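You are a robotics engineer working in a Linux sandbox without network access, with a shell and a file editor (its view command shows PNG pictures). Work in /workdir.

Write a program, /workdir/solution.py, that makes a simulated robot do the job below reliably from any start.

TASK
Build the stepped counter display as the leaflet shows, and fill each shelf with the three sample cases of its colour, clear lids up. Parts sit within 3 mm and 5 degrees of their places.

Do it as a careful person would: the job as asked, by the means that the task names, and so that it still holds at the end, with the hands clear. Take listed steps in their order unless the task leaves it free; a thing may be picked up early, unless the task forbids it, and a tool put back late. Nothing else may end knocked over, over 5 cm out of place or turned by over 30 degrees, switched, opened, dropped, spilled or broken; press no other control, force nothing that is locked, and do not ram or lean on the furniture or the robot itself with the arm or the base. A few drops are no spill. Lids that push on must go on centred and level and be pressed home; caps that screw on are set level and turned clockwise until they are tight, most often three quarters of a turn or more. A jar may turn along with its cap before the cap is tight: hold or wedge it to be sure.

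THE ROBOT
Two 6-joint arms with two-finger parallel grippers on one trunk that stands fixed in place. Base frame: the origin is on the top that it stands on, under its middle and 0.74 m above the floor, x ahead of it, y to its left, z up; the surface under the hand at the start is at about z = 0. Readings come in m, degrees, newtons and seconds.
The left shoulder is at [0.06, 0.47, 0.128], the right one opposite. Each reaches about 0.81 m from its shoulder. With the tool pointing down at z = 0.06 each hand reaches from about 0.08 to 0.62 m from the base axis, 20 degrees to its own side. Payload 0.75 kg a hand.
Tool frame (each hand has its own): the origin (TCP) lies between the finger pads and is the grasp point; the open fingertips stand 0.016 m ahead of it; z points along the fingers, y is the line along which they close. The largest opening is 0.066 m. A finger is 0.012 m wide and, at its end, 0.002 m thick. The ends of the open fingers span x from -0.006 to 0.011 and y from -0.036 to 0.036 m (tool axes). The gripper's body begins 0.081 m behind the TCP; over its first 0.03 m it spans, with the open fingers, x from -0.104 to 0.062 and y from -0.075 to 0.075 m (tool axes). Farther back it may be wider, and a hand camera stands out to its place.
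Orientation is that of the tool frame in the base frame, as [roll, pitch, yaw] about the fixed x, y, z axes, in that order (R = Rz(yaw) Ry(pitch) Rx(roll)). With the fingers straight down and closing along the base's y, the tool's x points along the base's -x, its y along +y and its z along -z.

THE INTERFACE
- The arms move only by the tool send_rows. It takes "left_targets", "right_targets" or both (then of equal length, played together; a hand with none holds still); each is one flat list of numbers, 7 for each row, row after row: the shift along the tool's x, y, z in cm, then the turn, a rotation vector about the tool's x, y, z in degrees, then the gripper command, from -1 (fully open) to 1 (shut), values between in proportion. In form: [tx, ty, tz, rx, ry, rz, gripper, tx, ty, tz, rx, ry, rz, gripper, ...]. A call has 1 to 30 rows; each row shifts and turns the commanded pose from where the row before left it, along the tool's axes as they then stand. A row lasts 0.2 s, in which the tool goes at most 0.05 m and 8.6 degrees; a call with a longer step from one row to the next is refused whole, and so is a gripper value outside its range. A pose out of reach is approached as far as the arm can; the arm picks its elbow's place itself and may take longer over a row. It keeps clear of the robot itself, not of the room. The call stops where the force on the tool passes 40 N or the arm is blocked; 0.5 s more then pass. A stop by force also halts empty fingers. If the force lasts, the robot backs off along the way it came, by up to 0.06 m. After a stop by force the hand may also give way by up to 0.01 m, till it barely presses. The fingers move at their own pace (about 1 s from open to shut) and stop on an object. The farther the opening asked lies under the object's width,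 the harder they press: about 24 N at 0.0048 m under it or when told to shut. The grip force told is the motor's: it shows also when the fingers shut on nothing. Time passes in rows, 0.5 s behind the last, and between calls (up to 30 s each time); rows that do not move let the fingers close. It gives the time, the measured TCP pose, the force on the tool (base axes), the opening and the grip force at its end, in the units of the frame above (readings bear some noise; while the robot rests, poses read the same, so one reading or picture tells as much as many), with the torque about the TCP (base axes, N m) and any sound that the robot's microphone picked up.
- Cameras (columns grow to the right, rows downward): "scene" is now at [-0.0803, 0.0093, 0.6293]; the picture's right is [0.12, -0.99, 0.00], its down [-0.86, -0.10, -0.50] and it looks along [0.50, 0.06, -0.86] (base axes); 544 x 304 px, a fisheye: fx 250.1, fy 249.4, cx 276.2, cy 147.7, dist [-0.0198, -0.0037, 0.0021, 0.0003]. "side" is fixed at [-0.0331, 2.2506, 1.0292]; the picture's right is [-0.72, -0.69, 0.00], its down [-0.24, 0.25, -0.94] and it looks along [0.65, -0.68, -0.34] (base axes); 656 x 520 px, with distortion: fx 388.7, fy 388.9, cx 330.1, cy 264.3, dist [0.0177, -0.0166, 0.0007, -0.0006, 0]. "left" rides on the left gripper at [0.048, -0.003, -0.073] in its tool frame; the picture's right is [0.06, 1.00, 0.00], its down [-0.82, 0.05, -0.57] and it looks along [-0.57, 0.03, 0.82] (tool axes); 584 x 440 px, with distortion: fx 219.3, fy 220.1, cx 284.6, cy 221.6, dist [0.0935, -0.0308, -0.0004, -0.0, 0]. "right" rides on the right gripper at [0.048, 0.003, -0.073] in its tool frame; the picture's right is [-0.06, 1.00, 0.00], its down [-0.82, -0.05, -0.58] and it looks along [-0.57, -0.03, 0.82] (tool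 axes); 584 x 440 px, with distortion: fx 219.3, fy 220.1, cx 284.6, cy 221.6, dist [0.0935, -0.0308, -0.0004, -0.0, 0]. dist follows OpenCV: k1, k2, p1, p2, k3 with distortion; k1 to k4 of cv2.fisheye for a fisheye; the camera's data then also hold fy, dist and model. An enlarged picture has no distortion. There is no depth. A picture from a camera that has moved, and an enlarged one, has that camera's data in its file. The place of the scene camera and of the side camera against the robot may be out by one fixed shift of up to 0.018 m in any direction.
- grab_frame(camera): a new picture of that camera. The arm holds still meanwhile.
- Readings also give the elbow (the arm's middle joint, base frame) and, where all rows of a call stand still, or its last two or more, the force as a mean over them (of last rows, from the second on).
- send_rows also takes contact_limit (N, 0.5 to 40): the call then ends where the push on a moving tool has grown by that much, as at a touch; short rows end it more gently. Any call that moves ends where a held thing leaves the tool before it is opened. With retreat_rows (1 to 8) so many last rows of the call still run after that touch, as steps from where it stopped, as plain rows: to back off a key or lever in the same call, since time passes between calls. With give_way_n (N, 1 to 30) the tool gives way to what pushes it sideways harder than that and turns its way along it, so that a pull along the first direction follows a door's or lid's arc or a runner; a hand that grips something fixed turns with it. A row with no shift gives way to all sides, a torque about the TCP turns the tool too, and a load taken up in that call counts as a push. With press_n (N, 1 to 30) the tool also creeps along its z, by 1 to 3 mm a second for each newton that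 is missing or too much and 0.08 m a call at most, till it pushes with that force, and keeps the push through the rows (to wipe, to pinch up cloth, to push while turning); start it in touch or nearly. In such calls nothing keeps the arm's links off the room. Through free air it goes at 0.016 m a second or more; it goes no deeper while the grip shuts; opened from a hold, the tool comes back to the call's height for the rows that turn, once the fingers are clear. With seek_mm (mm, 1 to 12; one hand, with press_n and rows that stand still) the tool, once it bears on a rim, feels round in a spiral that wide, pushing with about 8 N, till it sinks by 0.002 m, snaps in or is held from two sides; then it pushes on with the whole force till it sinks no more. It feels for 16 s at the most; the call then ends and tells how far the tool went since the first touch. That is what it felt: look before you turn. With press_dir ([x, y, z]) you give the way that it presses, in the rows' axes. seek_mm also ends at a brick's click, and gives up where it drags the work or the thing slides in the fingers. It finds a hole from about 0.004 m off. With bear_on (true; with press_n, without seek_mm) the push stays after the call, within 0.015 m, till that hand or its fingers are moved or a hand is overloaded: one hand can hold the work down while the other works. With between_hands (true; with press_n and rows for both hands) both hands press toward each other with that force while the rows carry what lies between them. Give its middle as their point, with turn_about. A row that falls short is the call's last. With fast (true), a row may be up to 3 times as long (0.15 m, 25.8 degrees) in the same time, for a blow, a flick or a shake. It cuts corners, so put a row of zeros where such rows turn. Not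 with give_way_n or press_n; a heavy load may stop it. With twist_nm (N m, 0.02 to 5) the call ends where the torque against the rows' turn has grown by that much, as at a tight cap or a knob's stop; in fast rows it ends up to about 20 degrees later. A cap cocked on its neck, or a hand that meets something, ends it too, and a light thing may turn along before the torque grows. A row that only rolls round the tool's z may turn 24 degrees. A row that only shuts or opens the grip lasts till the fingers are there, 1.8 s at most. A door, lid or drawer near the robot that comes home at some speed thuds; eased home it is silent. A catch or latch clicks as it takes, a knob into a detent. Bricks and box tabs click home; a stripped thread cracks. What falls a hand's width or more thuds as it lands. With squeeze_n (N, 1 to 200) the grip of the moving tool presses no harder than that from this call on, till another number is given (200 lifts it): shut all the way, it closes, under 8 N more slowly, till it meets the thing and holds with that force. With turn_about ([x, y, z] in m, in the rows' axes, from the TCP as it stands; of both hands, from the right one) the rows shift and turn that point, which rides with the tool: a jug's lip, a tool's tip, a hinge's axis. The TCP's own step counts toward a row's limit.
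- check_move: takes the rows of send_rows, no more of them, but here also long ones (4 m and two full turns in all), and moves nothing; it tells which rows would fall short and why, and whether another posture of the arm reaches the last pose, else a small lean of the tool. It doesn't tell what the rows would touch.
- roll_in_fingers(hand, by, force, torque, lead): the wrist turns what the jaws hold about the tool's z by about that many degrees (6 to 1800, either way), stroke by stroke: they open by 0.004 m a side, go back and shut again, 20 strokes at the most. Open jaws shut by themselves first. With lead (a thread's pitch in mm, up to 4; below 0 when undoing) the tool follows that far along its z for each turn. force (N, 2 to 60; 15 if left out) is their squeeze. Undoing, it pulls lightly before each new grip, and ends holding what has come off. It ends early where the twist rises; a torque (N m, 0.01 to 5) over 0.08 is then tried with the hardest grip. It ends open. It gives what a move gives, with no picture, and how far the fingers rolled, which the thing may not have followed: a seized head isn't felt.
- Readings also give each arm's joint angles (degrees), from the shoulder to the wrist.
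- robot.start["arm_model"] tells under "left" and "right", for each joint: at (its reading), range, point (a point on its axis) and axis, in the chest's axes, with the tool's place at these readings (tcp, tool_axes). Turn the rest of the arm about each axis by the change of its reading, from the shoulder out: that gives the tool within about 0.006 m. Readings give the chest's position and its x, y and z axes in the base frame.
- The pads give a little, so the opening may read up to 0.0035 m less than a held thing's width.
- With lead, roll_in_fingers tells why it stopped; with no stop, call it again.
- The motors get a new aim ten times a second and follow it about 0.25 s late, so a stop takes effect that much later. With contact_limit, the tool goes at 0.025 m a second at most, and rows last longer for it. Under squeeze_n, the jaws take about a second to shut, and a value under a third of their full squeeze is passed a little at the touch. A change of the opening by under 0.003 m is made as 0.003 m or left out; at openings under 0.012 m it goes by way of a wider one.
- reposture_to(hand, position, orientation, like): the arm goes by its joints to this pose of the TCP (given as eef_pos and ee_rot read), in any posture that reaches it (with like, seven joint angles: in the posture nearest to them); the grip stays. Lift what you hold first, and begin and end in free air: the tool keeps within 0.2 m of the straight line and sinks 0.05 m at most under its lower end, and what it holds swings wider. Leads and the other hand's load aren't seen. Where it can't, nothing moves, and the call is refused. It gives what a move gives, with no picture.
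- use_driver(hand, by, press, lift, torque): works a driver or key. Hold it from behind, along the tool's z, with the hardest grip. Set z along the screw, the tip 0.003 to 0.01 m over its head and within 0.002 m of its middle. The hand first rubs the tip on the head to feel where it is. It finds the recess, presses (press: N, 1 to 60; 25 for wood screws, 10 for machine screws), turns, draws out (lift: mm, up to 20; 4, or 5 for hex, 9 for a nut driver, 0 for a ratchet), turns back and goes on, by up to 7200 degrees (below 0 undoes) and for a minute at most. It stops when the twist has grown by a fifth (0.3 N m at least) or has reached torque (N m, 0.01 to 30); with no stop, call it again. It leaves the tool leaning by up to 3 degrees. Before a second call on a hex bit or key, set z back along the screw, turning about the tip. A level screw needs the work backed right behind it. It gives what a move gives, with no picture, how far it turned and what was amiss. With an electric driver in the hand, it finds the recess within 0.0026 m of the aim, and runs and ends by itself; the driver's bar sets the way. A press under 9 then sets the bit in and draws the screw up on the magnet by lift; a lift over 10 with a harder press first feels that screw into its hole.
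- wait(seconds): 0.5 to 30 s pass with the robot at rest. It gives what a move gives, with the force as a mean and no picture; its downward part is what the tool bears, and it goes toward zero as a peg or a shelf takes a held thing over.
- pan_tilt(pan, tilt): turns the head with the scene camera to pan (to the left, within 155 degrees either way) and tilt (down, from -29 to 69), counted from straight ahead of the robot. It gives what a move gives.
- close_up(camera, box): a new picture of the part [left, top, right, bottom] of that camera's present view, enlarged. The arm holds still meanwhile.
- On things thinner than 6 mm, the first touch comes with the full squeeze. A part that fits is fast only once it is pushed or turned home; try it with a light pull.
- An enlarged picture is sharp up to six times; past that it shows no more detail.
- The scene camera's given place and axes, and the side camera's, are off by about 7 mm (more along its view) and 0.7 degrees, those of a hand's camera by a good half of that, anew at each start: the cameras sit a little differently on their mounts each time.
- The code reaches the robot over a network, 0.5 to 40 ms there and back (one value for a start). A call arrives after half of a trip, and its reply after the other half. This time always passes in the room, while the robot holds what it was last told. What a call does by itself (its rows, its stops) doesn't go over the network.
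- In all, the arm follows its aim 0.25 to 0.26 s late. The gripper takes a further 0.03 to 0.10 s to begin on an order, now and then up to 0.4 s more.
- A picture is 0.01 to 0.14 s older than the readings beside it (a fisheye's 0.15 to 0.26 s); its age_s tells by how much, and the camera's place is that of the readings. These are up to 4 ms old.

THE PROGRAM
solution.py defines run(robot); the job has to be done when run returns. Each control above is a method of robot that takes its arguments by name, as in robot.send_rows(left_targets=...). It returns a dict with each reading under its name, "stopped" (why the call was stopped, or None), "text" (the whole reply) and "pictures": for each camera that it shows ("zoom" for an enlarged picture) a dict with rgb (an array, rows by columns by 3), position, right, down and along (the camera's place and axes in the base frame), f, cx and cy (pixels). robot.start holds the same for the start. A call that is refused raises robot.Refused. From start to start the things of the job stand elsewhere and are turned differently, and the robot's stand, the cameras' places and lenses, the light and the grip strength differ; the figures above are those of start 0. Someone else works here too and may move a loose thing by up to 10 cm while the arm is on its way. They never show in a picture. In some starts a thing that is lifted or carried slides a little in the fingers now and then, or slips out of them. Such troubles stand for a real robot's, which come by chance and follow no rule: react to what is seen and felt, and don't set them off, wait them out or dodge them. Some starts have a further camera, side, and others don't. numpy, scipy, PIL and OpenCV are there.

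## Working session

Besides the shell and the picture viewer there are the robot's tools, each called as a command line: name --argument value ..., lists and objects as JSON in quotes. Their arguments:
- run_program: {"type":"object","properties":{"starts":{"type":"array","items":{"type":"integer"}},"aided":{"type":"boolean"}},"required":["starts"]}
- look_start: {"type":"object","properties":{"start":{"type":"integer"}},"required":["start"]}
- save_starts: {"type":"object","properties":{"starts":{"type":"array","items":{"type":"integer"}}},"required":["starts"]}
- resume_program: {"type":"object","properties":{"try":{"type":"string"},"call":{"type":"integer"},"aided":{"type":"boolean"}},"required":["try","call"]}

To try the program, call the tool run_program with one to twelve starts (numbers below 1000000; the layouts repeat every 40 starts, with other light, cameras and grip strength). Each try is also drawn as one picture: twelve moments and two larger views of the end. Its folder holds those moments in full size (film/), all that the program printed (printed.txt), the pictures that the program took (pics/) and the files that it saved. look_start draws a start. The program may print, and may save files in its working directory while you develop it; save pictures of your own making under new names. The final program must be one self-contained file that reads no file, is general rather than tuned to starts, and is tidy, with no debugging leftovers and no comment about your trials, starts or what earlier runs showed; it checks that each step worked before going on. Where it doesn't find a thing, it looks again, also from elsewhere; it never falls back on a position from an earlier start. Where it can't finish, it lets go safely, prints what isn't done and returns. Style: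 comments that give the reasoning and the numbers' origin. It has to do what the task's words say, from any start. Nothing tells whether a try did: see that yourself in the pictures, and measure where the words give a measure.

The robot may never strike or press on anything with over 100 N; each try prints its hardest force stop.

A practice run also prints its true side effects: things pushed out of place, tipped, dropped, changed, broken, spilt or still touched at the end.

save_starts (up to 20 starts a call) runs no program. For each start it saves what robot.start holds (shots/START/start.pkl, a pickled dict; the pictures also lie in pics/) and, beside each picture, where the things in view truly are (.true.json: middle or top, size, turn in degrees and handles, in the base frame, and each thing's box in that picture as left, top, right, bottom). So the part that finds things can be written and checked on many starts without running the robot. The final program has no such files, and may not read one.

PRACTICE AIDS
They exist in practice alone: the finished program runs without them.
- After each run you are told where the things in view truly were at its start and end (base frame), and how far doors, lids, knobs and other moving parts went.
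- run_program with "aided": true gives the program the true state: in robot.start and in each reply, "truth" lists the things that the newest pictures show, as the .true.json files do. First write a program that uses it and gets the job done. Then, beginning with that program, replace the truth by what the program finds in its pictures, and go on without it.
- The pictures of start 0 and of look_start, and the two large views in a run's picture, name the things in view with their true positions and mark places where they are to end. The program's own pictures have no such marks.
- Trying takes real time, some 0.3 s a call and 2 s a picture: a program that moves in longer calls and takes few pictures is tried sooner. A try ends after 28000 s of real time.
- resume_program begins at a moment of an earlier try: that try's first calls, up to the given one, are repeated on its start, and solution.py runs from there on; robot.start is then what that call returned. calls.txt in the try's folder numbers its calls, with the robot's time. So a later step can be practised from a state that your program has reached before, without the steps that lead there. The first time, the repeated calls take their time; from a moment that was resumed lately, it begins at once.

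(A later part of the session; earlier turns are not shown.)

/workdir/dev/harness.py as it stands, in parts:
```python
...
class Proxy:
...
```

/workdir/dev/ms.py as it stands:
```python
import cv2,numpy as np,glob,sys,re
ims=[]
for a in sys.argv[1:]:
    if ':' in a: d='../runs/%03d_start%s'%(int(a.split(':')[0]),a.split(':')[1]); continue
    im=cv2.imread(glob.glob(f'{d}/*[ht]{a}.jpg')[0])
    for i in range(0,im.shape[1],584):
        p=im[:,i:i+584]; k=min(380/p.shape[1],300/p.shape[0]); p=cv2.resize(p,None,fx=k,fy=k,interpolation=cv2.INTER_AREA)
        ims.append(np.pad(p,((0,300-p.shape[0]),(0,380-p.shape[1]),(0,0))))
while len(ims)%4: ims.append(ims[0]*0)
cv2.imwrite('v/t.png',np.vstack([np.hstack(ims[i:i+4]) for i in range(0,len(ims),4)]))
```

run_program --starts '[61,63,64]'

```text
start 61: the program ran to its end; ended at 66 s after 52 calls; force stops 0; side effects: none; picture: runs/065_start61/film.png
truly, at the start (base frame, m): display plinth middle [0.57, -0.081, 0.011], turned -21.0 degrees; stepped cheek middle [0.53, 0.137, 0.055], turned 90.0 degrees; stepped cheek middle [0.53, 0.185, 0.055], turned 90.0 degrees; display shelf middle [0.542, -0.376, 0.009], turned 85.0 degrees; sample case middle [0.513, 0.298, 0.013], turned -5.0 degrees; sample case middle [0.605, 0.235, 0.013], turned 83.0 degrees; sample case middle [0.366, 0.356, 0.009], turned 159.0 degrees; display shelf middle [0.468, -0.369, 0.009], turned 85.0 degrees; sample case middle [0.447, 0.239, 0.013], turned 108.0 degrees; sample case middle [0.366, 0.288, 0.009], turned 33.0 degrees; sample case middle [0.53, 0.235, 0.013], turned 98.0 degrees; display shelf middle [0.615, -0.383, 0.009], turned 85.0 degrees; sample case middle [0.455, 0.295, 0.013], turned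 98.0 degrees; sample case middle [0.53, 0.355, 0.013], turned 88.0 degrees; sample case middle [0.605, 0.295, 0.013], turned 88.0 degrees; header sign middle [0.406, -0.363, 0.042], turned 85.0 degrees
truly, at the end (base frame, m): display plinth middle [0.57, -0.081, 0.011], turned -21.0 degrees; stepped cheek middle [0.53, 0.137, 0.055], turned 90.0 degrees; stepped cheek middle [0.53, 0.185, 0.055], turned 90.0 degrees; display shelf middle [0.542, -0.376, 0.009], turned 85.0 degrees; sample case middle [0.513, 0.298, 0.013], turned -5.0 degrees; sample case middle [0.605, 0.235, 0.013], turned 83.0 degrees; sample case middle [0.366, 0.356, 0.009], turned 159.0 degrees; display shelf middle [0.468, -0.369, 0.009], turned 85.0 degrees; sample case middle [0.447, 0.239, 0.013], turned 108.0 degrees; sample case middle [0.366, 0.288, 0.009], turned 33.0 degrees; sample case middle [0.53, 0.235, 0.013], turned 98.0 degrees; display shelf middle [0.615, -0.383, 0.009], turned 85.0 degrees; sample case middle [0.455, 0.295, 0.013], turned 98.0 degrees; sample case middle [0.53, 0.355, 0.013], turned 88.0 degrees; sample case middle [0.605, 0.295, 0.013], turned 88.0 degrees; header sign middle [0.406, -0.363, 0.042], turned 85.0 degrees
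Giving up: Can't get local object 'Robot.__getattr__.<locals>.call'
Not in place: wood cheek, wood cheek, pink shelf, teal shelf, yellow shelf, pink case, pink case, pink case, teal case, teal case, teal case, yellow case, yellow case, yellow case, blue header

start 63: the program ran to its end; ended at 66 s after 51 calls; force stops 0; side effects: none; picture: runs/065_start63/film.png
truly, at the start (base frame, m): display plinth middle [0.519, -0.029, 0.011], turned -11.0 degrees; stepped cheek middle [0.53, 0.137, 0.055], turned 90.0 degrees; stepped cheek middle [0.53, 0.185, 0.055], turned 90.0 degrees; display shelf middle [0.575, -0.29, 0.009], turned 89.0 degrees; sample case middle [0.365, 0.325, 0.009], turned -170.0 degrees; sample case middle [0.572, 0.23, 0.013], turned -100.0 degrees; sample case middle [0.44, 0.352, 0.013], turned 13.0 degrees; display shelf middle [0.501, -0.289, 0.009], turned 89.0 degrees; sample case middle [0.605, 0.355, 0.013], turned 93.0 degrees; sample case middle [0.547, 0.289, 0.013], turned 141.0 degrees; sample case middle [0.514, 0.226, 0.013], turned -47.0 degrees; display shelf middle [0.649, -0.291, 0.009], turned 89.0 degrees; sample case middle [0.431, 0.23, 0.013], turned -174.0 degrees; sample case middle [0.53, 0.355, 0.013], turned 88.0 degrees; sample case middle [0.605, 0.295, 0.013], turned 88.0 degrees; header sign middle [0.439, -0.288, 0.042], turned 89.0 degrees
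truly, at the end (base frame, m): display plinth middle [0.519, -0.029, 0.011], turned -11.0 degrees; stepped cheek middle [0.53, 0.137, 0.055], turned 90.0 degrees; stepped cheek middle [0.53, 0.185, 0.055], turned 90.0 degrees; display shelf middle [0.575, -0.29, 0.009], turned 89.0 degrees; sample case middle [0.365, 0.325, 0.009], turned -170.0 degrees; sample case middle [0.572, 0.23, 0.013], turned -100.0 degrees; sample case middle [0.44, 0.352, 0.013], turned 13.0 degrees; display shelf middle [0.501, -0.289, 0.009], turned 89.0 degrees; sample case middle [0.605, 0.355, 0.013], turned 93.0 degrees; sample case middle [0.547, 0.289, 0.013], turned 141.0 degrees; sample case middle [0.514, 0.226, 0.013], turned -47.0 degrees; display shelf middle [0.649, -0.291, 0.009], turned 89.0 degrees; sample case middle [0.431, 0.23, 0.013], turned -174.0 degrees; sample case middle [0.53, 0.355, 0.013], turned 88.0 degrees; sample case middle [0.605, 0.295, 0.013], turned 88.0 degrees; header sign middle [0.439, -0.288, 0.042], turned 89.0 degrees
Giving up: Can't get local object 'Robot.__getattr__.<locals>.call'
Not in place: wood cheek, wood cheek, pink shelf, teal shelf, yellow shelf, pink case, pink case, pink case, teal case, teal case, teal case, yellow case, yellow case, yellow case, blue header

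start 64: the program ran to its end; ended at 66 s after 50 calls; force stops 0; side effects: none; picture: runs/065_start64/film.png
truly, at the start (base frame, m): display plinth middle [0.532, 0.02, 0.011], turned 102.0 degrees; stepped cheek middle [0.546, 0.203, 0.055], turned 93.0 degrees; stepped cheek middle [0.543, 0.251, 0.055], turned 93.0 degrees; display shelf middle [0.554, -0.306, 0.009], turned 81.0 degrees; sample case middle [0.536, 0.361, 0.013], turned 86.0 degrees; sample case middle [0.615, 0.305, 0.013], turned 86.0 degrees; sample case middle [0.42, 0.423, 0.013], turned -30.0 degrees; display shelf middle [0.481, -0.295, 0.009], turned 81.0 degrees; sample case middle [0.608, 0.425, 0.013], turned 96.0 degrees; sample case middle [0.465, 0.296, 0.013], turned 96.0 degrees; sample case middle [0.54, 0.301, 0.013], turned 101.0 degrees; display shelf middle [0.627, -0.317, 0.009], turned 81.0 degrees; sample case middle [0.461, 0.356, 0.013], turned 101.0 degrees; sample case middle [0.491, 0.413, 0.013], turned -68.0 degrees; sample case middle [0.611, 0.365, 0.013], turned 91.0 degrees; header sign middle [0.42, -0.286, 0.042], turned 81.0 degrees
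truly, at the end (base frame, m): display plinth middle [0.532, 0.02, 0.011], turned 102.0 degrees; stepped cheek middle [0.546, 0.203, 0.055], turned 93.0 degrees; stepped cheek middle [0.543, 0.251, 0.055], turned 93.0 degrees; display shelf middle [0.554, -0.306, 0.009], turned 81.0 degrees; sample case middle [0.536, 0.361, 0.013], turned 86.0 degrees; sample case middle [0.615, 0.305, 0.013], turned 86.0 degrees; sample case middle [0.42, 0.423, 0.013], turned -30.0 degrees; display shelf middle [0.481, -0.295, 0.009], turned 81.0 degrees; sample case middle [0.608, 0.425, 0.013], turned 96.0 degrees; sample case middle [0.465, 0.296, 0.013], turned 96.0 degrees; sample case middle [0.54, 0.301, 0.013], turned 101.0 degrees; display shelf middle [0.627, -0.317, 0.009], turned 81.0 degrees; sample case middle [0.461, 0.356, 0.013], turned 101.0 degrees; sample case middle [0.491, 0.413, 0.013], turned -68.0 degrees; sample case middle [0.611, 0.365, 0.013], turned 91.0 degrees; header sign middle [0.42, -0.286, 0.042], turned 81.0 degrees
Giving up: Can't get local object 'Robot.__getattr__.<locals>.call'
Not in place: wood cheek, wood cheek, pink shelf, teal shelf, yellow shelf, pink case, pink case, pink case, teal case, teal case, teal case, yellow case, yellow case, yellow case, blue header
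```

```bash
cd /workdir/dev; cat whole.py; cat >> slips.py <<'E'
def run(robot): i_build.run(Proxy(robot))
E
(cat slips.py; echo "C.update(count=dict(shelf=1,case=1),span=(0.55,0.95),seed=1)") > ../solution.py
```

```text
import sys; sys.path.insert(0,'/workdir/dev')
from drops import *
C.update(kinds=())
@guarded
def run(robot): i_build.run(Proxy(robot))
```

run_program --starts '[61,63,64]'

```text
start 61: the program ran to its end; ended at 1904 s after 1416 calls; force stops 1, the hardest at 46 N; side effects: show shelf pink was dropped, not set down; show shelf yellow was dropped, not set down; show shelf teal was dropped, not set down; picture: runs/066_start61/film.png
truly, at the start (base frame, m): display plinth middle [0.57, -0.081, 0.011], turned -21.0 degrees; stepped cheek middle [0.53, 0.137, 0.055], turned 90.0 degrees; stepped cheek middle [0.53, 0.185, 0.055], turned 90.0 degrees; display shelf middle [0.542, -0.376, 0.009], turned 85.0 degrees; sample case middle [0.513, 0.298, 0.013], turned -5.0 degrees; sample case middle [0.605, 0.235, 0.013], turned 83.0 degrees; sample case middle [0.366, 0.356, 0.009], turned 159.0 degrees; display shelf middle [0.468, -0.369, 0.009], turned 85.0 degrees; sample case middle [0.447, 0.239, 0.013], turned 108.0 degrees; sample case middle [0.366, 0.288, 0.009], turned 33.0 degrees; sample case middle [0.53, 0.235, 0.013], turned 98.0 degrees; display shelf middle [0.615, -0.383, 0.009], turned 85.0 degrees; sample case middle [0.455, 0.295, 0.013], turned 98.0 degrees; sample case middle [0.53, 0.355, 0.013], turned 88.0 degrees; sample case middle [0.605, 0.295, 0.013], turned 88.0 degrees; header sign middle [0.406, -0.363, 0.042], turned 85.0 degrees
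truly, at the end (base frame, m): display plinth middle [0.445, -0.04, 0.011], turned -149.0 degrees; stepped cheek middle [0.369, -0.085, 0.06], turned -149.0 degrees; stepped cheek middle [0.521, 0.004, 0.06], turned -149.0 degrees; display shelf middle [0.415, 0.011, 0.038], turned 31.0 degrees; sample case middle [0.462, 0.038, 0.046], turned 31.0 degrees; sample case middle [0.416, 0.011, 0.046], turned 120.0 degrees; sample case middle [0.369, -0.016, 0.046], turned 31.0 degrees; display shelf middle [0.441, -0.034, 0.06], turned 31.0 degrees; sample case middle [0.394, -0.061, 0.068], turned -149.0 degrees; sample case middle [0.314, 0.31, 0.009], turned 144.0 degrees; sample case middle [0.537, 0.233, 0.013], turned 94.0 degrees; display shelf middle [0.468, -0.078, 0.082], turned -149.0 degrees; sample case middle [0.46, 0.29, 0.013], turned 99.0 degrees; sample case middle [0.535, 0.35, 0.013], turned 89.0 degrees; sample case middle [0.61, 0.291, 0.013], turned 89.0 degrees; header sign middle [0.407, -0.363, 0.042], turned 85.0 degrees
Trying again: the right arm stopped: forced: the held thing left the tool
Trying again: the pink shelf had to be laid down anew
Trying again: the pink shelf had to be laid down anew
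Trying again: the right arm stopped: forced: the held thing left the tool
Trying again: the right arm stopped: forced: the held thing left the tool
Trying again: the left arm stopped: forced: the held thing left the tool
Trying again: the case is not where it was
Trying again: the pink case had to be laid down anew
Trying again: the left arm stopped: forced: the held thing left the tool
Trying again: the left arm stopped: forced: the held thing left the tool
Trying again: the left arm stopped: forced: the held thing left the tool
Trying again: the left arm stopped: forced: the held thing left the tool
Trying again: the left arm stopped: stopped in row 3 (left hand): the force on the tool passed its limit at 46 N (the readings are from after the stop); the commanded pose is now the measured one
Trying again: the fingers missed the case
Trying again: the fingers do not get round the case
Trying again: no hand can bring the teal case to its place
Trying again: no hand can bring the teal case to its place
Trying again: no hand can bring the teal case to its place
Trying again: no hand can bring the teal case to its place
Trying again: no hand can bring the teal case to its place
Trying again: no hand can bring the teal case to its place
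Giving up: no hand can bring the teal case to its place
Not in place: teal case, teal case, yellow case, yellow case, yellow case, blue header

start 63: the program ran to its end; ended at 2555 s after 1882 calls; force stops 1, the hardest at 43 N; side effects: none; picture: runs/066_start63/film.png
truly, at the start (base frame, m): display plinth middle [0.519, -0.029, 0.011], turned -11.0 degrees; stepped cheek middle [0.53, 0.137, 0.055], turned 90.0 degrees; stepped cheek middle [0.53, 0.185, 0.055], turned 90.0 degrees; display shelf middle [0.575, -0.29, 0.009], turned 89.0 degrees; sample case middle [0.365, 0.325, 0.009], turned -170.0 degrees; sample case middle [0.572, 0.23, 0.013], turned -100.0 degrees; sample case middle [0.44, 0.352, 0.013], turned 13.0 degrees; display shelf middle [0.501, -0.289, 0.009], turned 89.0 degrees; sample case middle [0.605, 0.355, 0.013], turned 93.0 degrees; sample case middle [0.547, 0.289, 0.013], turned 141.0 degrees; sample case middle [0.514, 0.226, 0.013], turned -47.0 degrees; display shelf middle [0.649, -0.291, 0.009], turned 89.0 degrees; sample case middle [0.431, 0.23, 0.013], turned -174.0 degrees; sample case middle [0.53, 0.355, 0.013], turned 88.0 degrees; sample case middle [0.605, 0.295, 0.013], turned 88.0 degrees; header sign middle [0.439, -0.288, 0.042], turned 89.0 degrees
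truly, at the end (base frame, m): display plinth middle [0.433, -0.037, 0.011], turned -149.0 degrees; stepped cheek middle [0.358, -0.083, 0.06], turned -149.0 degrees; stepped cheek middle [0.509, 0.007, 0.06], turned -149.0 degrees; display shelf middle [0.402, 0.013, 0.038], turned -149.0 degrees; sample case middle [0.449, 0.041, 0.046], turned -58.0 degrees; sample case middle [0.402, 0.014, 0.046], turned -149.0 degrees; sample case middle [0.356, -0.015, 0.046], turned 31.0 degrees; display shelf middle [0.429, -0.031, 0.06], turned 31.0 degrees; sample case middle [0.382, -0.059, 0.068], turned -149.0 degrees; sample case middle [0.475, -0.004, 0.068], turned -149.0 degrees; sample case middle [0.43, -0.031, 0.068], turned -149.0 degrees; display shelf middle [0.456, -0.076, 0.082], turned -149.0 degrees; sample case middle [0.502, -0.049, 0.09], turned 31.0 degrees; sample case middle [0.409, -0.104, 0.09], turned -59.0 degrees; sample case middle [0.456, -0.076, 0.09], turned 121.0 degrees; header sign middle [0.473, -0.104, 0.119], turned 31.0 degrees
Trying again: the right arm stopped: forced: the held thing left the tool
Trying again: the right arm stopped: forced: the held thing left the tool
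Trying again: the right arm stopped: forced: the held thing left the tool
Trying again: the left arm stopped: forced: the held thing left the tool
Trying again: the left arm stopped: forced: the held thing left the tool
Trying again: the left arm stopped: forced: the held thing left the tool
Trying again: the left arm stopped: forced: the held thing left the tool
Trying again: the left arm stopped: forced: the held thing left the tool
Trying again: the left arm stopped: forced: the held thing left the tool
Trying again: the left arm stopped: forced: the held thing left the tool
Trying again: the left arm stopped: stopped in row 4 (left hand): the force on the tool passed its limit at 43 N (the readings are from after the stop); the commanded pose is now the measured one
Trying again: the case is not where it was
Trying again: the yellow case had to be laid down anew
Trying again: the yellow case had to be laid down anew
Trying again: the left arm stopped: forced: the held thing left the tool
Trying again: the left arm stopped: forced: the held thing left the tool
Trying again: the yellow case had to be laid down anew
Trying again: the case is not where it was
Trying again: the case is not where it was
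Trying again: the case is not where it was
Trying again: the case is not where it was
Trying again: the case is not where it was
The display is built and filled.

start 64: the program ran to its end; ended at 846 s after 685 calls; force stops 0; side effects: none; picture: runs/066_start64/film.png
truly, at the start (base frame, m): display plinth middle [0.532, 0.02, 0.011], turned 102.0 degrees; stepped cheek middle [0.546, 0.203, 0.055], turned 93.0 degrees; stepped cheek middle [0.543, 0.251, 0.055], turned 93.0 degrees; display shelf middle [0.554, -0.306, 0.009], turned 81.0 degrees; sample case middle [0.536, 0.361, 0.013], turned 86.0 degrees; sample case middle [0.615, 0.305, 0.013], turned 86.0 degrees; sample case middle [0.42, 0.423, 0.013], turned -30.0 degrees; display shelf middle [0.481, -0.295, 0.009], turned 81.0 degrees; sample case middle [0.608, 0.425, 0.013], turned 96.0 degrees; sample case middle [0.465, 0.296, 0.013], turned 96.0 degrees; sample case middle [0.54, 0.301, 0.013], turned 101.0 degrees; display shelf middle [0.627, -0.317, 0.009], turned 81.0 degrees; sample case middle [0.461, 0.356, 0.013], turned 101.0 degrees; sample case middle [0.491, 0.413, 0.013], turned -68.0 degrees; sample case middle [0.611, 0.365, 0.013], turned 91.0 degrees; header sign middle [0.42, -0.286, 0.042], turned 81.0 degrees
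truly, at the end (base frame, m): display plinth middle [0.438, 0.002, 0.011], turned -151.0 degrees; stepped cheek middle [0.361, -0.041, 0.06], turned -151.0 degrees; stepped cheek middle [0.515, 0.045, 0.06], turned -151.0 degrees; display shelf middle [0.409, 0.055, 0.038], turned -151.0 degrees; sample case middle [0.536, 0.361, 0.013], turned 86.0 degrees; sample case middle [0.615, 0.305, 0.013], turned 86.0 degrees; sample case middle [0.306, 0.154, 0.018], turned -98.0 degrees; display shelf middle [0.434, 0.009, 0.06], turned -151.0 degrees; sample case middle [0.608, 0.425, 0.013], turned 96.0 degrees; sample case middle [0.465, 0.296, 0.013], turned 96.0 degrees; sample case middle [0.54, 0.301, 0.013], turned 101.0 degrees; display shelf middle [0.459, -0.036, 0.082], turned 29.0 degrees; sample case middle [0.461, 0.356, 0.013], turned 101.0 degrees; sample case middle [0.491, 0.413, 0.013], turned -68.0 degrees; sample case middle [0.611, 0.365, 0.013], turned 91.0 degrees; header sign middle [0.42, -0.286, 0.042], turned 81.0 degrees
Trying again: the right arm stopped: forced: the held thing left the tool
Trying again: the right arm stopped: forced: the held thing left the tool
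Trying again: the right arm stopped: forced: the held thing left the tool
Trying again: the left arm stopped: forced: the held thing left the tool
Trying again: no hand can bring the pink case to its place
Trying again: no hand can bring the pink case to its place
Trying again: no hand can bring the pink case to its place
Trying again: no hand can bring the pink case to its place
Trying again: no hand can bring the pink case to its place
Trying again: no hand can bring the pink case to its place
Trying again: no hand can bring the pink case to its place
Trying again: no hand can bring the pink case to its place
Trying again: no hand can bring the pink case to its place
Giving up: no hand can bring the pink case to its place
Not in place: pink case, pink case, pink case, teal case, teal case, teal case, yellow case, yellow case, yellow case, blue header
```

```bash
cd /workdir/dev; for s in 61 63 64; do ./lg 66:$s 'sighted' 50 | head -3; done; echo; ./lg 66:61 'SLIP|TROUBLE|fallen|FILL|PLACED|CRASH|RESCUE|rescue|pkl match|at case' 130 | tail -62 | head -42; echo; ./lg 66:64 'SLIP|TROUBLE|fallen|FILL|PLACED|CRASH|RESCUE|rescue|pkl match' 130 | grep -A8 'SLIP case'
```

```text
sighted [22.8 34.9 -89.9 -165.2 46.9 20.7] [488.0 
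sighted [-1.5 -1.5 -4.0 0.2 -0.2 1.2] [527.0 -388.
sighted [-9.3 8.2 -0.4 0.6 -0.0 178.9] [539.8 -215
sighted [8.3 -0.6 -45.5 -20.8 6.3 26.7] [467.2 -35
sighted [-21.8 3.0 -5.0 -2.6 -0.9 10.4] [476.8 -96
sighted [12.1 15.6 -94.8 -18.1 0.5 159.1] [513.0 -
sighted [15.3 9.1 -69.1 -0.4 1.5 151.7] [473.5 -83
sighted [-12.6 -3.2 -92.7 -6.3 6.8 8.1] [472.7 -87
sighted [-25.7 -9.4 -4.8 -1.6 -0.3 5.8] [480.9 -66

fallen case 0.52 [-1.2 12.0 6.4 27.1 23.4 51.6] [519.8 182.9 14.4 -6.1 49.4 158.8]
FILL case pink [0.0 -54.0 4.0] left 0.89 [519.8 182.9 14.4 -6.1 49.4 158.8] [-0.0 -1.7 24.9 122.0 122.0 -10.7]
at case [-0.5 1.4 1.1 -0.1 -0.5 -0.2]
PLACED case pink [ 0.6 -0.2 -1.3] 5.6
FILL case pink [0.0 -54.0 4.0] left 0.53 [460.5 27.1 37.7 -5.1 -2.0 29.8] [-0.0 -1.7 28.4 122.0 122.0 -10.7]
PLACED case pink [-0.2  0.1 -0.9] 6.8
at case [0.7 -0.3 -0.6 -0.2 -0.1 -0.1]
PLACED case pink [-0.1 -0.3  0.4] 0.6
FILL case pink [0.0 0.0 4.0] left 0.89 [605.8 220.8 4.0 0.0 0.0 82.5] [-0.0 -1.7 24.9 122.0 122.0 -10.7]
at case [0.6 -0.4 1.3 -0.0 -0.0 -0.3]
SLIP case 13 19
TROUBLE the left arm stopped: forced: the held thing left the tool
  pkl match 1084
fallen case 0.48 [-8.3 4.9 -3.1 -0.7 0.6 133.2] [570.0 71.7 0.9 -1.0 0.4 173.8]
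FILL case pink [0.0 0.0 4.0] left 0.51 [570.0 71.7 0.9 -1.0 0.4 173.8] [-0.0 -5.5 26.1 -107.3 107.3 33.8]
at case [-0.7 -0.2 -0.3 -1.0 -0.1 0.2]
PLACED case pink [-0.5  0.3  0.2] 0.4
FILL case teal [0.0 54.0 4.0] left 0.85 [448.6 227.5 4.0 0.0 0.0 17.7] [0.0 1.2 25.8 116.4 116.4 -20.5]
at case [1.4 -0.2 0.5 0.4 0.2 0.1]
SLIP case 16 20
TROUBLE the left arm stopped: forced: the held thing left the tool
  pkl match 1173
fallen case 0.61 [-8.0 -5.1 6.9 -16.4 -16.1 -90.9] [419.2 -15.5 60.9 -11.0 -18.6 -61.3]
FILL case teal [0.0 54.0 4.0] right 0.49 [419.2 -15.7 61.1 -11.0 -18.6 -61.4] [-0.0 -4.1 26.1 -110.4 110.4 29.6]
at case [0.9 0.9 0.6 0.0 0.7 -0.1]
PLACED case teal [0.  0.5 0.2] 0.4
FILL case teal [0.0 -54.0 4.0] left 0.83 [368.3 278.2 0.0 0.0 0.0 31.3] [-2.7 0.0 26.0 0.0 155.0 -0.0]
at case [0.0 0.4 -0.0 0.2 0.1 -0.2]
SLIP case 20 26
TROUBLE the left arm stopped: forced: the held thing left the tool
  pkl match 1265
fallen case 0.55 [-29.0 -3.4 15.8 -25.4 -109.4 1.5] [451.0 52.7 72.1 -68.4 -87.1 -29.3]
FILL case teal [0.0 -54.0 4.0] left 0.57 [451.2 52.4 72.4 -68.6 -87.0 -29.5] [8.1 -0.0 25.5 -166.3 0.0 68.9]
TROUBLE the left arm stopped: stopped in row 3 (left hand): the force on the tool passed its limit at 46 N (the readings are from 
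FILL case teal [0.0 -54.0 4.0] left 0 [451.0 48.5 52.7 -66.6 -103.2 -32.6] False
rescue 1.0 1048 128
RESCUE left [12.0 0.0 4.5 -0.0 -90.0 -0.0] 35 [537.8 264.3 4.0 0.0 0.0 89.9] 40
at case [-1.0 -0.2 -1.8 -0.0 0.2 -0.2]
TROUBLE the fingers missed the case
FILL case teal [0.0 -54.0 4.0] left 0 [451.5 43.2 51.4 -66.5 -115.0 -31.5] False
rescue 0.65 1047 112
RESCUE left [17.6 -0.0 8.9 -109.6 0.0 142.8] 35 [537.9 279.5 4.0 0.0 0.0 180.0] 40

SLIP case 21 25
TROUBLE the left arm stopped: forced: the held thing left the tool
  pkl match 583
fallen case 0.67 [-7.2 0.2 5.6 161.6 -55.2 13.7] [306.0 160.8 7.6 172.5 -13.4 16.8]
FILL case pink [0.0 54.0 4.0] left 0 [305.7 160.9 7.4 172.6 -13.2 16.8] False
rescue 0 599 104
TROUBLE no hand can bring the pink case to its place
FILL case pink [0.0 54.0 4.0] left 0 [305.7 160.8 7.4 172.6 -13.2 16.8] False
rescue 0 601 104
```

```bash
cd /workdir/dev; ./lg 66:61 'SLIP|TROUBLE|fallen|FILL|PLACED|CRASH|RESCUE|rescue|pkl match|at case| ov ' 100 | grep -A12 'match 1265' | cut -c1-100;  ./lg 66:63 'SLIP|TROUBLE|fallen|FILL|PLACED|CRASH|RESCUE|pkl match|at case' 120 | tail -58; python3 ms.py 66:61 1265 66:64 583
```

```text
  pkl match 1265
fallen case 0.55 [-29.0 -3.4 15.8 -25.4 -109.4 1.5] [451.0 52.7 72.1 -68.4 -87.1 -29.3]
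FILL case teal [0.0 -54.0 4.0] left 0.57 [451.2 52.4 72.4 -68.6 -87.0 -29.5] [8.1 -0.0 25.5 -166.3 0
TROUBLE the left arm stopped: stopped in row 3 (left hand): the force on the tool passed its limit a
FILL case teal [0.0 -54.0 4.0] left 0 [451.0 48.5 52.7 -66.6 -103.2 -32.6] False
rescue 1.0 1048 128
RESCUE left [12.0 0.0 4.5 -0.0 -90.0 -0.0] 35 [537.8 264.3 4.0 0.0 0.0 89.9] 40
at case [-1.0 -0.2 -1.8 -0.0 0.2 -0.2]
TROUBLE the fingers missed the case
FILL case teal [0.0 -54.0 4.0] left 0 [451.5 43.2 51.4 -66.5 -115.0 -31.5] False
rescue 0.65 1047 112
RESCUE left [17.6 -0.0 8.9 -109.6 0.0 142.8] 35 [537.9 279.5 4.0 0.0 0.0 180.0] 40
at case [5.4 -0.8 -4.0 0.7 1.6 1.0]
RESCUE left [12.6 0.0 11.1 -0.0 -120.0 -0.0] 35 [541.9 271.4 4.0 0.0 0.0 89.0] 40
TROUBLE the case is not where it was
  pkl match 1151
fallen case 0.65 [11.9 2.9 11.9 -102.4 39.5 102.7] [503.1 188.2 19.9 78.7 62.5 -79.0]
FILL case yellow [0.0 54.0 4.0] left 0 [503.1 188.2 19.9 78.7 62.5 -79.0] False
RESCUE left [-12.8 0.0 7.8 142.8 -0.0 109.6] 35 [541.8 271.4 4.0 0.0 0.0 -91.1] 40
at case [0.0 0.1 -0.8 0.3 0.5 0.6]
TROUBLE the yellow case had to be laid down anew
  pkl match 1203
fallen case 0.65 [4.6 -8.6 22.4 -172.7 0.0 -1.3] [541.0 280.7 24.4 -122.8 125.1 -8.9]
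FILL case yellow [0.0 54.0 4.0] left 0 [541.0 280.7 24.4 -122.8 125.1 -8.9] False
RESCUE left [-5.3 0.0 -2.7 68.9 -0.0 166.3] 35 [542.0 271.0 4.0 0.0 0.0 -91.0] 90
at case [-0.5 0.2 0.3 -0.2 0.5 0.2]
TROUBLE the yellow case had to be laid down anew
  pkl match 1256
fallen case 0.48 [-8.2 11.3 19.8 103.2 33.7 -110.6] [539.4 271.3 21.8 67.2 66.5 -72.7]
FILL case yellow [0.0 54.0 4.0] left 0.4 [539.4 271.3 21.8 67.2 66.5 -72.7] [-8.1 0.0 25.5 0.0 135.0 -0.0]
at case [0.6 0.1 -0.2 -0.9 -0.8 -0.1]
PLACED case yellow [-0.7 -0.6  0.2] 0.5
FILL case yellow [0.0 -54.0 4.0] left 0.79 [441.6 247.3 4.0 0.0 0.0 95.4] [5.5 -0.0 26.1 -171.7 0.0 54.1]
at case [0.7 -0.6 0.9 0.4 -0.3 0.1]
SLIP case 16 23
TROUBLE the left arm stopped: forced: the held thing left the tool
  pkl match 1349
fallen case 0.56 [-0.4 14.2 23.2 6.6 89.4 -6.8] [634.6 28.8 17.2 -79.6 61.4 80.1]
FILL case yellow [0.0 -54.0 4.0] left 0.29 [634.6 28.8 17.2 -79.6 61.4 80.1] [-8.1 0.0 25.5 0.0 135.0 -0.0]
at case [0.9 -0.5 -0.5 0.2 0.4 0.4]
PLACED case yellow [ 0.1 -0.4  0.2] 0.3
FILL case yellow [0.0 0.0 4.0] left 0.81 [617.3 309.0 4.0 0.0 0.0 -2.0] [0.0 4.1 26.1 110.4 110.4 -29.6]
at case [-0.9 0.2 -0.2 -0.3 0.1 -0.4]
SLIP case 20 29
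TROUBLE the left arm stopped: forced: the held thing left the tool
  pkl match 1444
fallen case 0.5 [-15.1 -8.5 14.3 -74.6 61.8 79.2] [541.3 81.0 13.9 -90.8 48.0 96.2]
FILL case yellow [0.0 0.0 4.0] left 0 [541.3 81.0 13.9 -90.8 48.0 96.2] False
RESCUE left [-17.6 0.0 9.1 142.8 -0.0 109.6] 35 [542.1 271.5 4.0 -0.0 -0.0 -91.2] 40
at case [0.3 0.5 -1.0 0.2 0.7 0.1]
TROUBLE the yellow case had to be laid down anew
  pkl match 1498
fallen case 0.53 [1.9 -6.6 1.8 1.4 1.2 -90.6] [543.3 283.7 3.8 -2.5 0.2 178.2]
FILL case yellow [0.0 0.0 4.0] left 0.81 [543.3 283.7 3.8 -2.5 0.2 178.2] [0.0 4.1 26.1 110.4 110.4 -29.6]
at case [-0.7 -0.3 -0.3 0.6 0.4 -0.1]
TROUBLE the case is not where it was
TROUBLE the case is not where it was
FILL case yellow [0.0 0.0 4.0] left 0.81 [543.7 284.9 4.0 0.0 0.0 178.5] [-0.0 -4.1 26.1 -110.4 110.4 29.6]
at case [-0.8 -0.2 -0.7 0.3 0.2 0.4]
TROUBLE the case is not where it was
FILL case yellow [0.0 0.0 4.0] left 0.72 [544.9 282.6 4.0 0.0 0.0 178.5] [-0.0 -6.8 25.9 -104.1 104.1 37.9]
at case [-0.9 -0.2 0.0 -0.3 0.2 -0.0]
TROUBLE the case is not where it was
FILL case yellow [0.0 0.0 4.0] left 0.78 [548.8 280.7 4.0 -0.0 -0.0 -179.4] [4.1 -0.0 26.1 -173.9 0.0 46.6]
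at case [-0.3 -0.5 -0.4 0.3 -0.0 0.2]
TROUBLE the case is not where it was
FILL case yellow [0.0 0.0 4.0] left 0.49 [551.0 280.6 4.0 -0.0 -0.0 -178.8] [-0.0 -4.1 26.1 -110.4 110.4 29.6]
at case [-1.2 -0.2 -0.7 0.1 0.4 0.2]
PLACED case yellow [-0.5  0.4  0.2] 0.9
FILL header blue [-77.0 0.0 81.0] right 0.96 [446.5 -279.8 4.0 0.0 0.0 -0.7] [0.0 1.7 68.5 -122.0 122.0 10.7]
PLACED header blue [-0.4  0.6  0.7] 0.4
```

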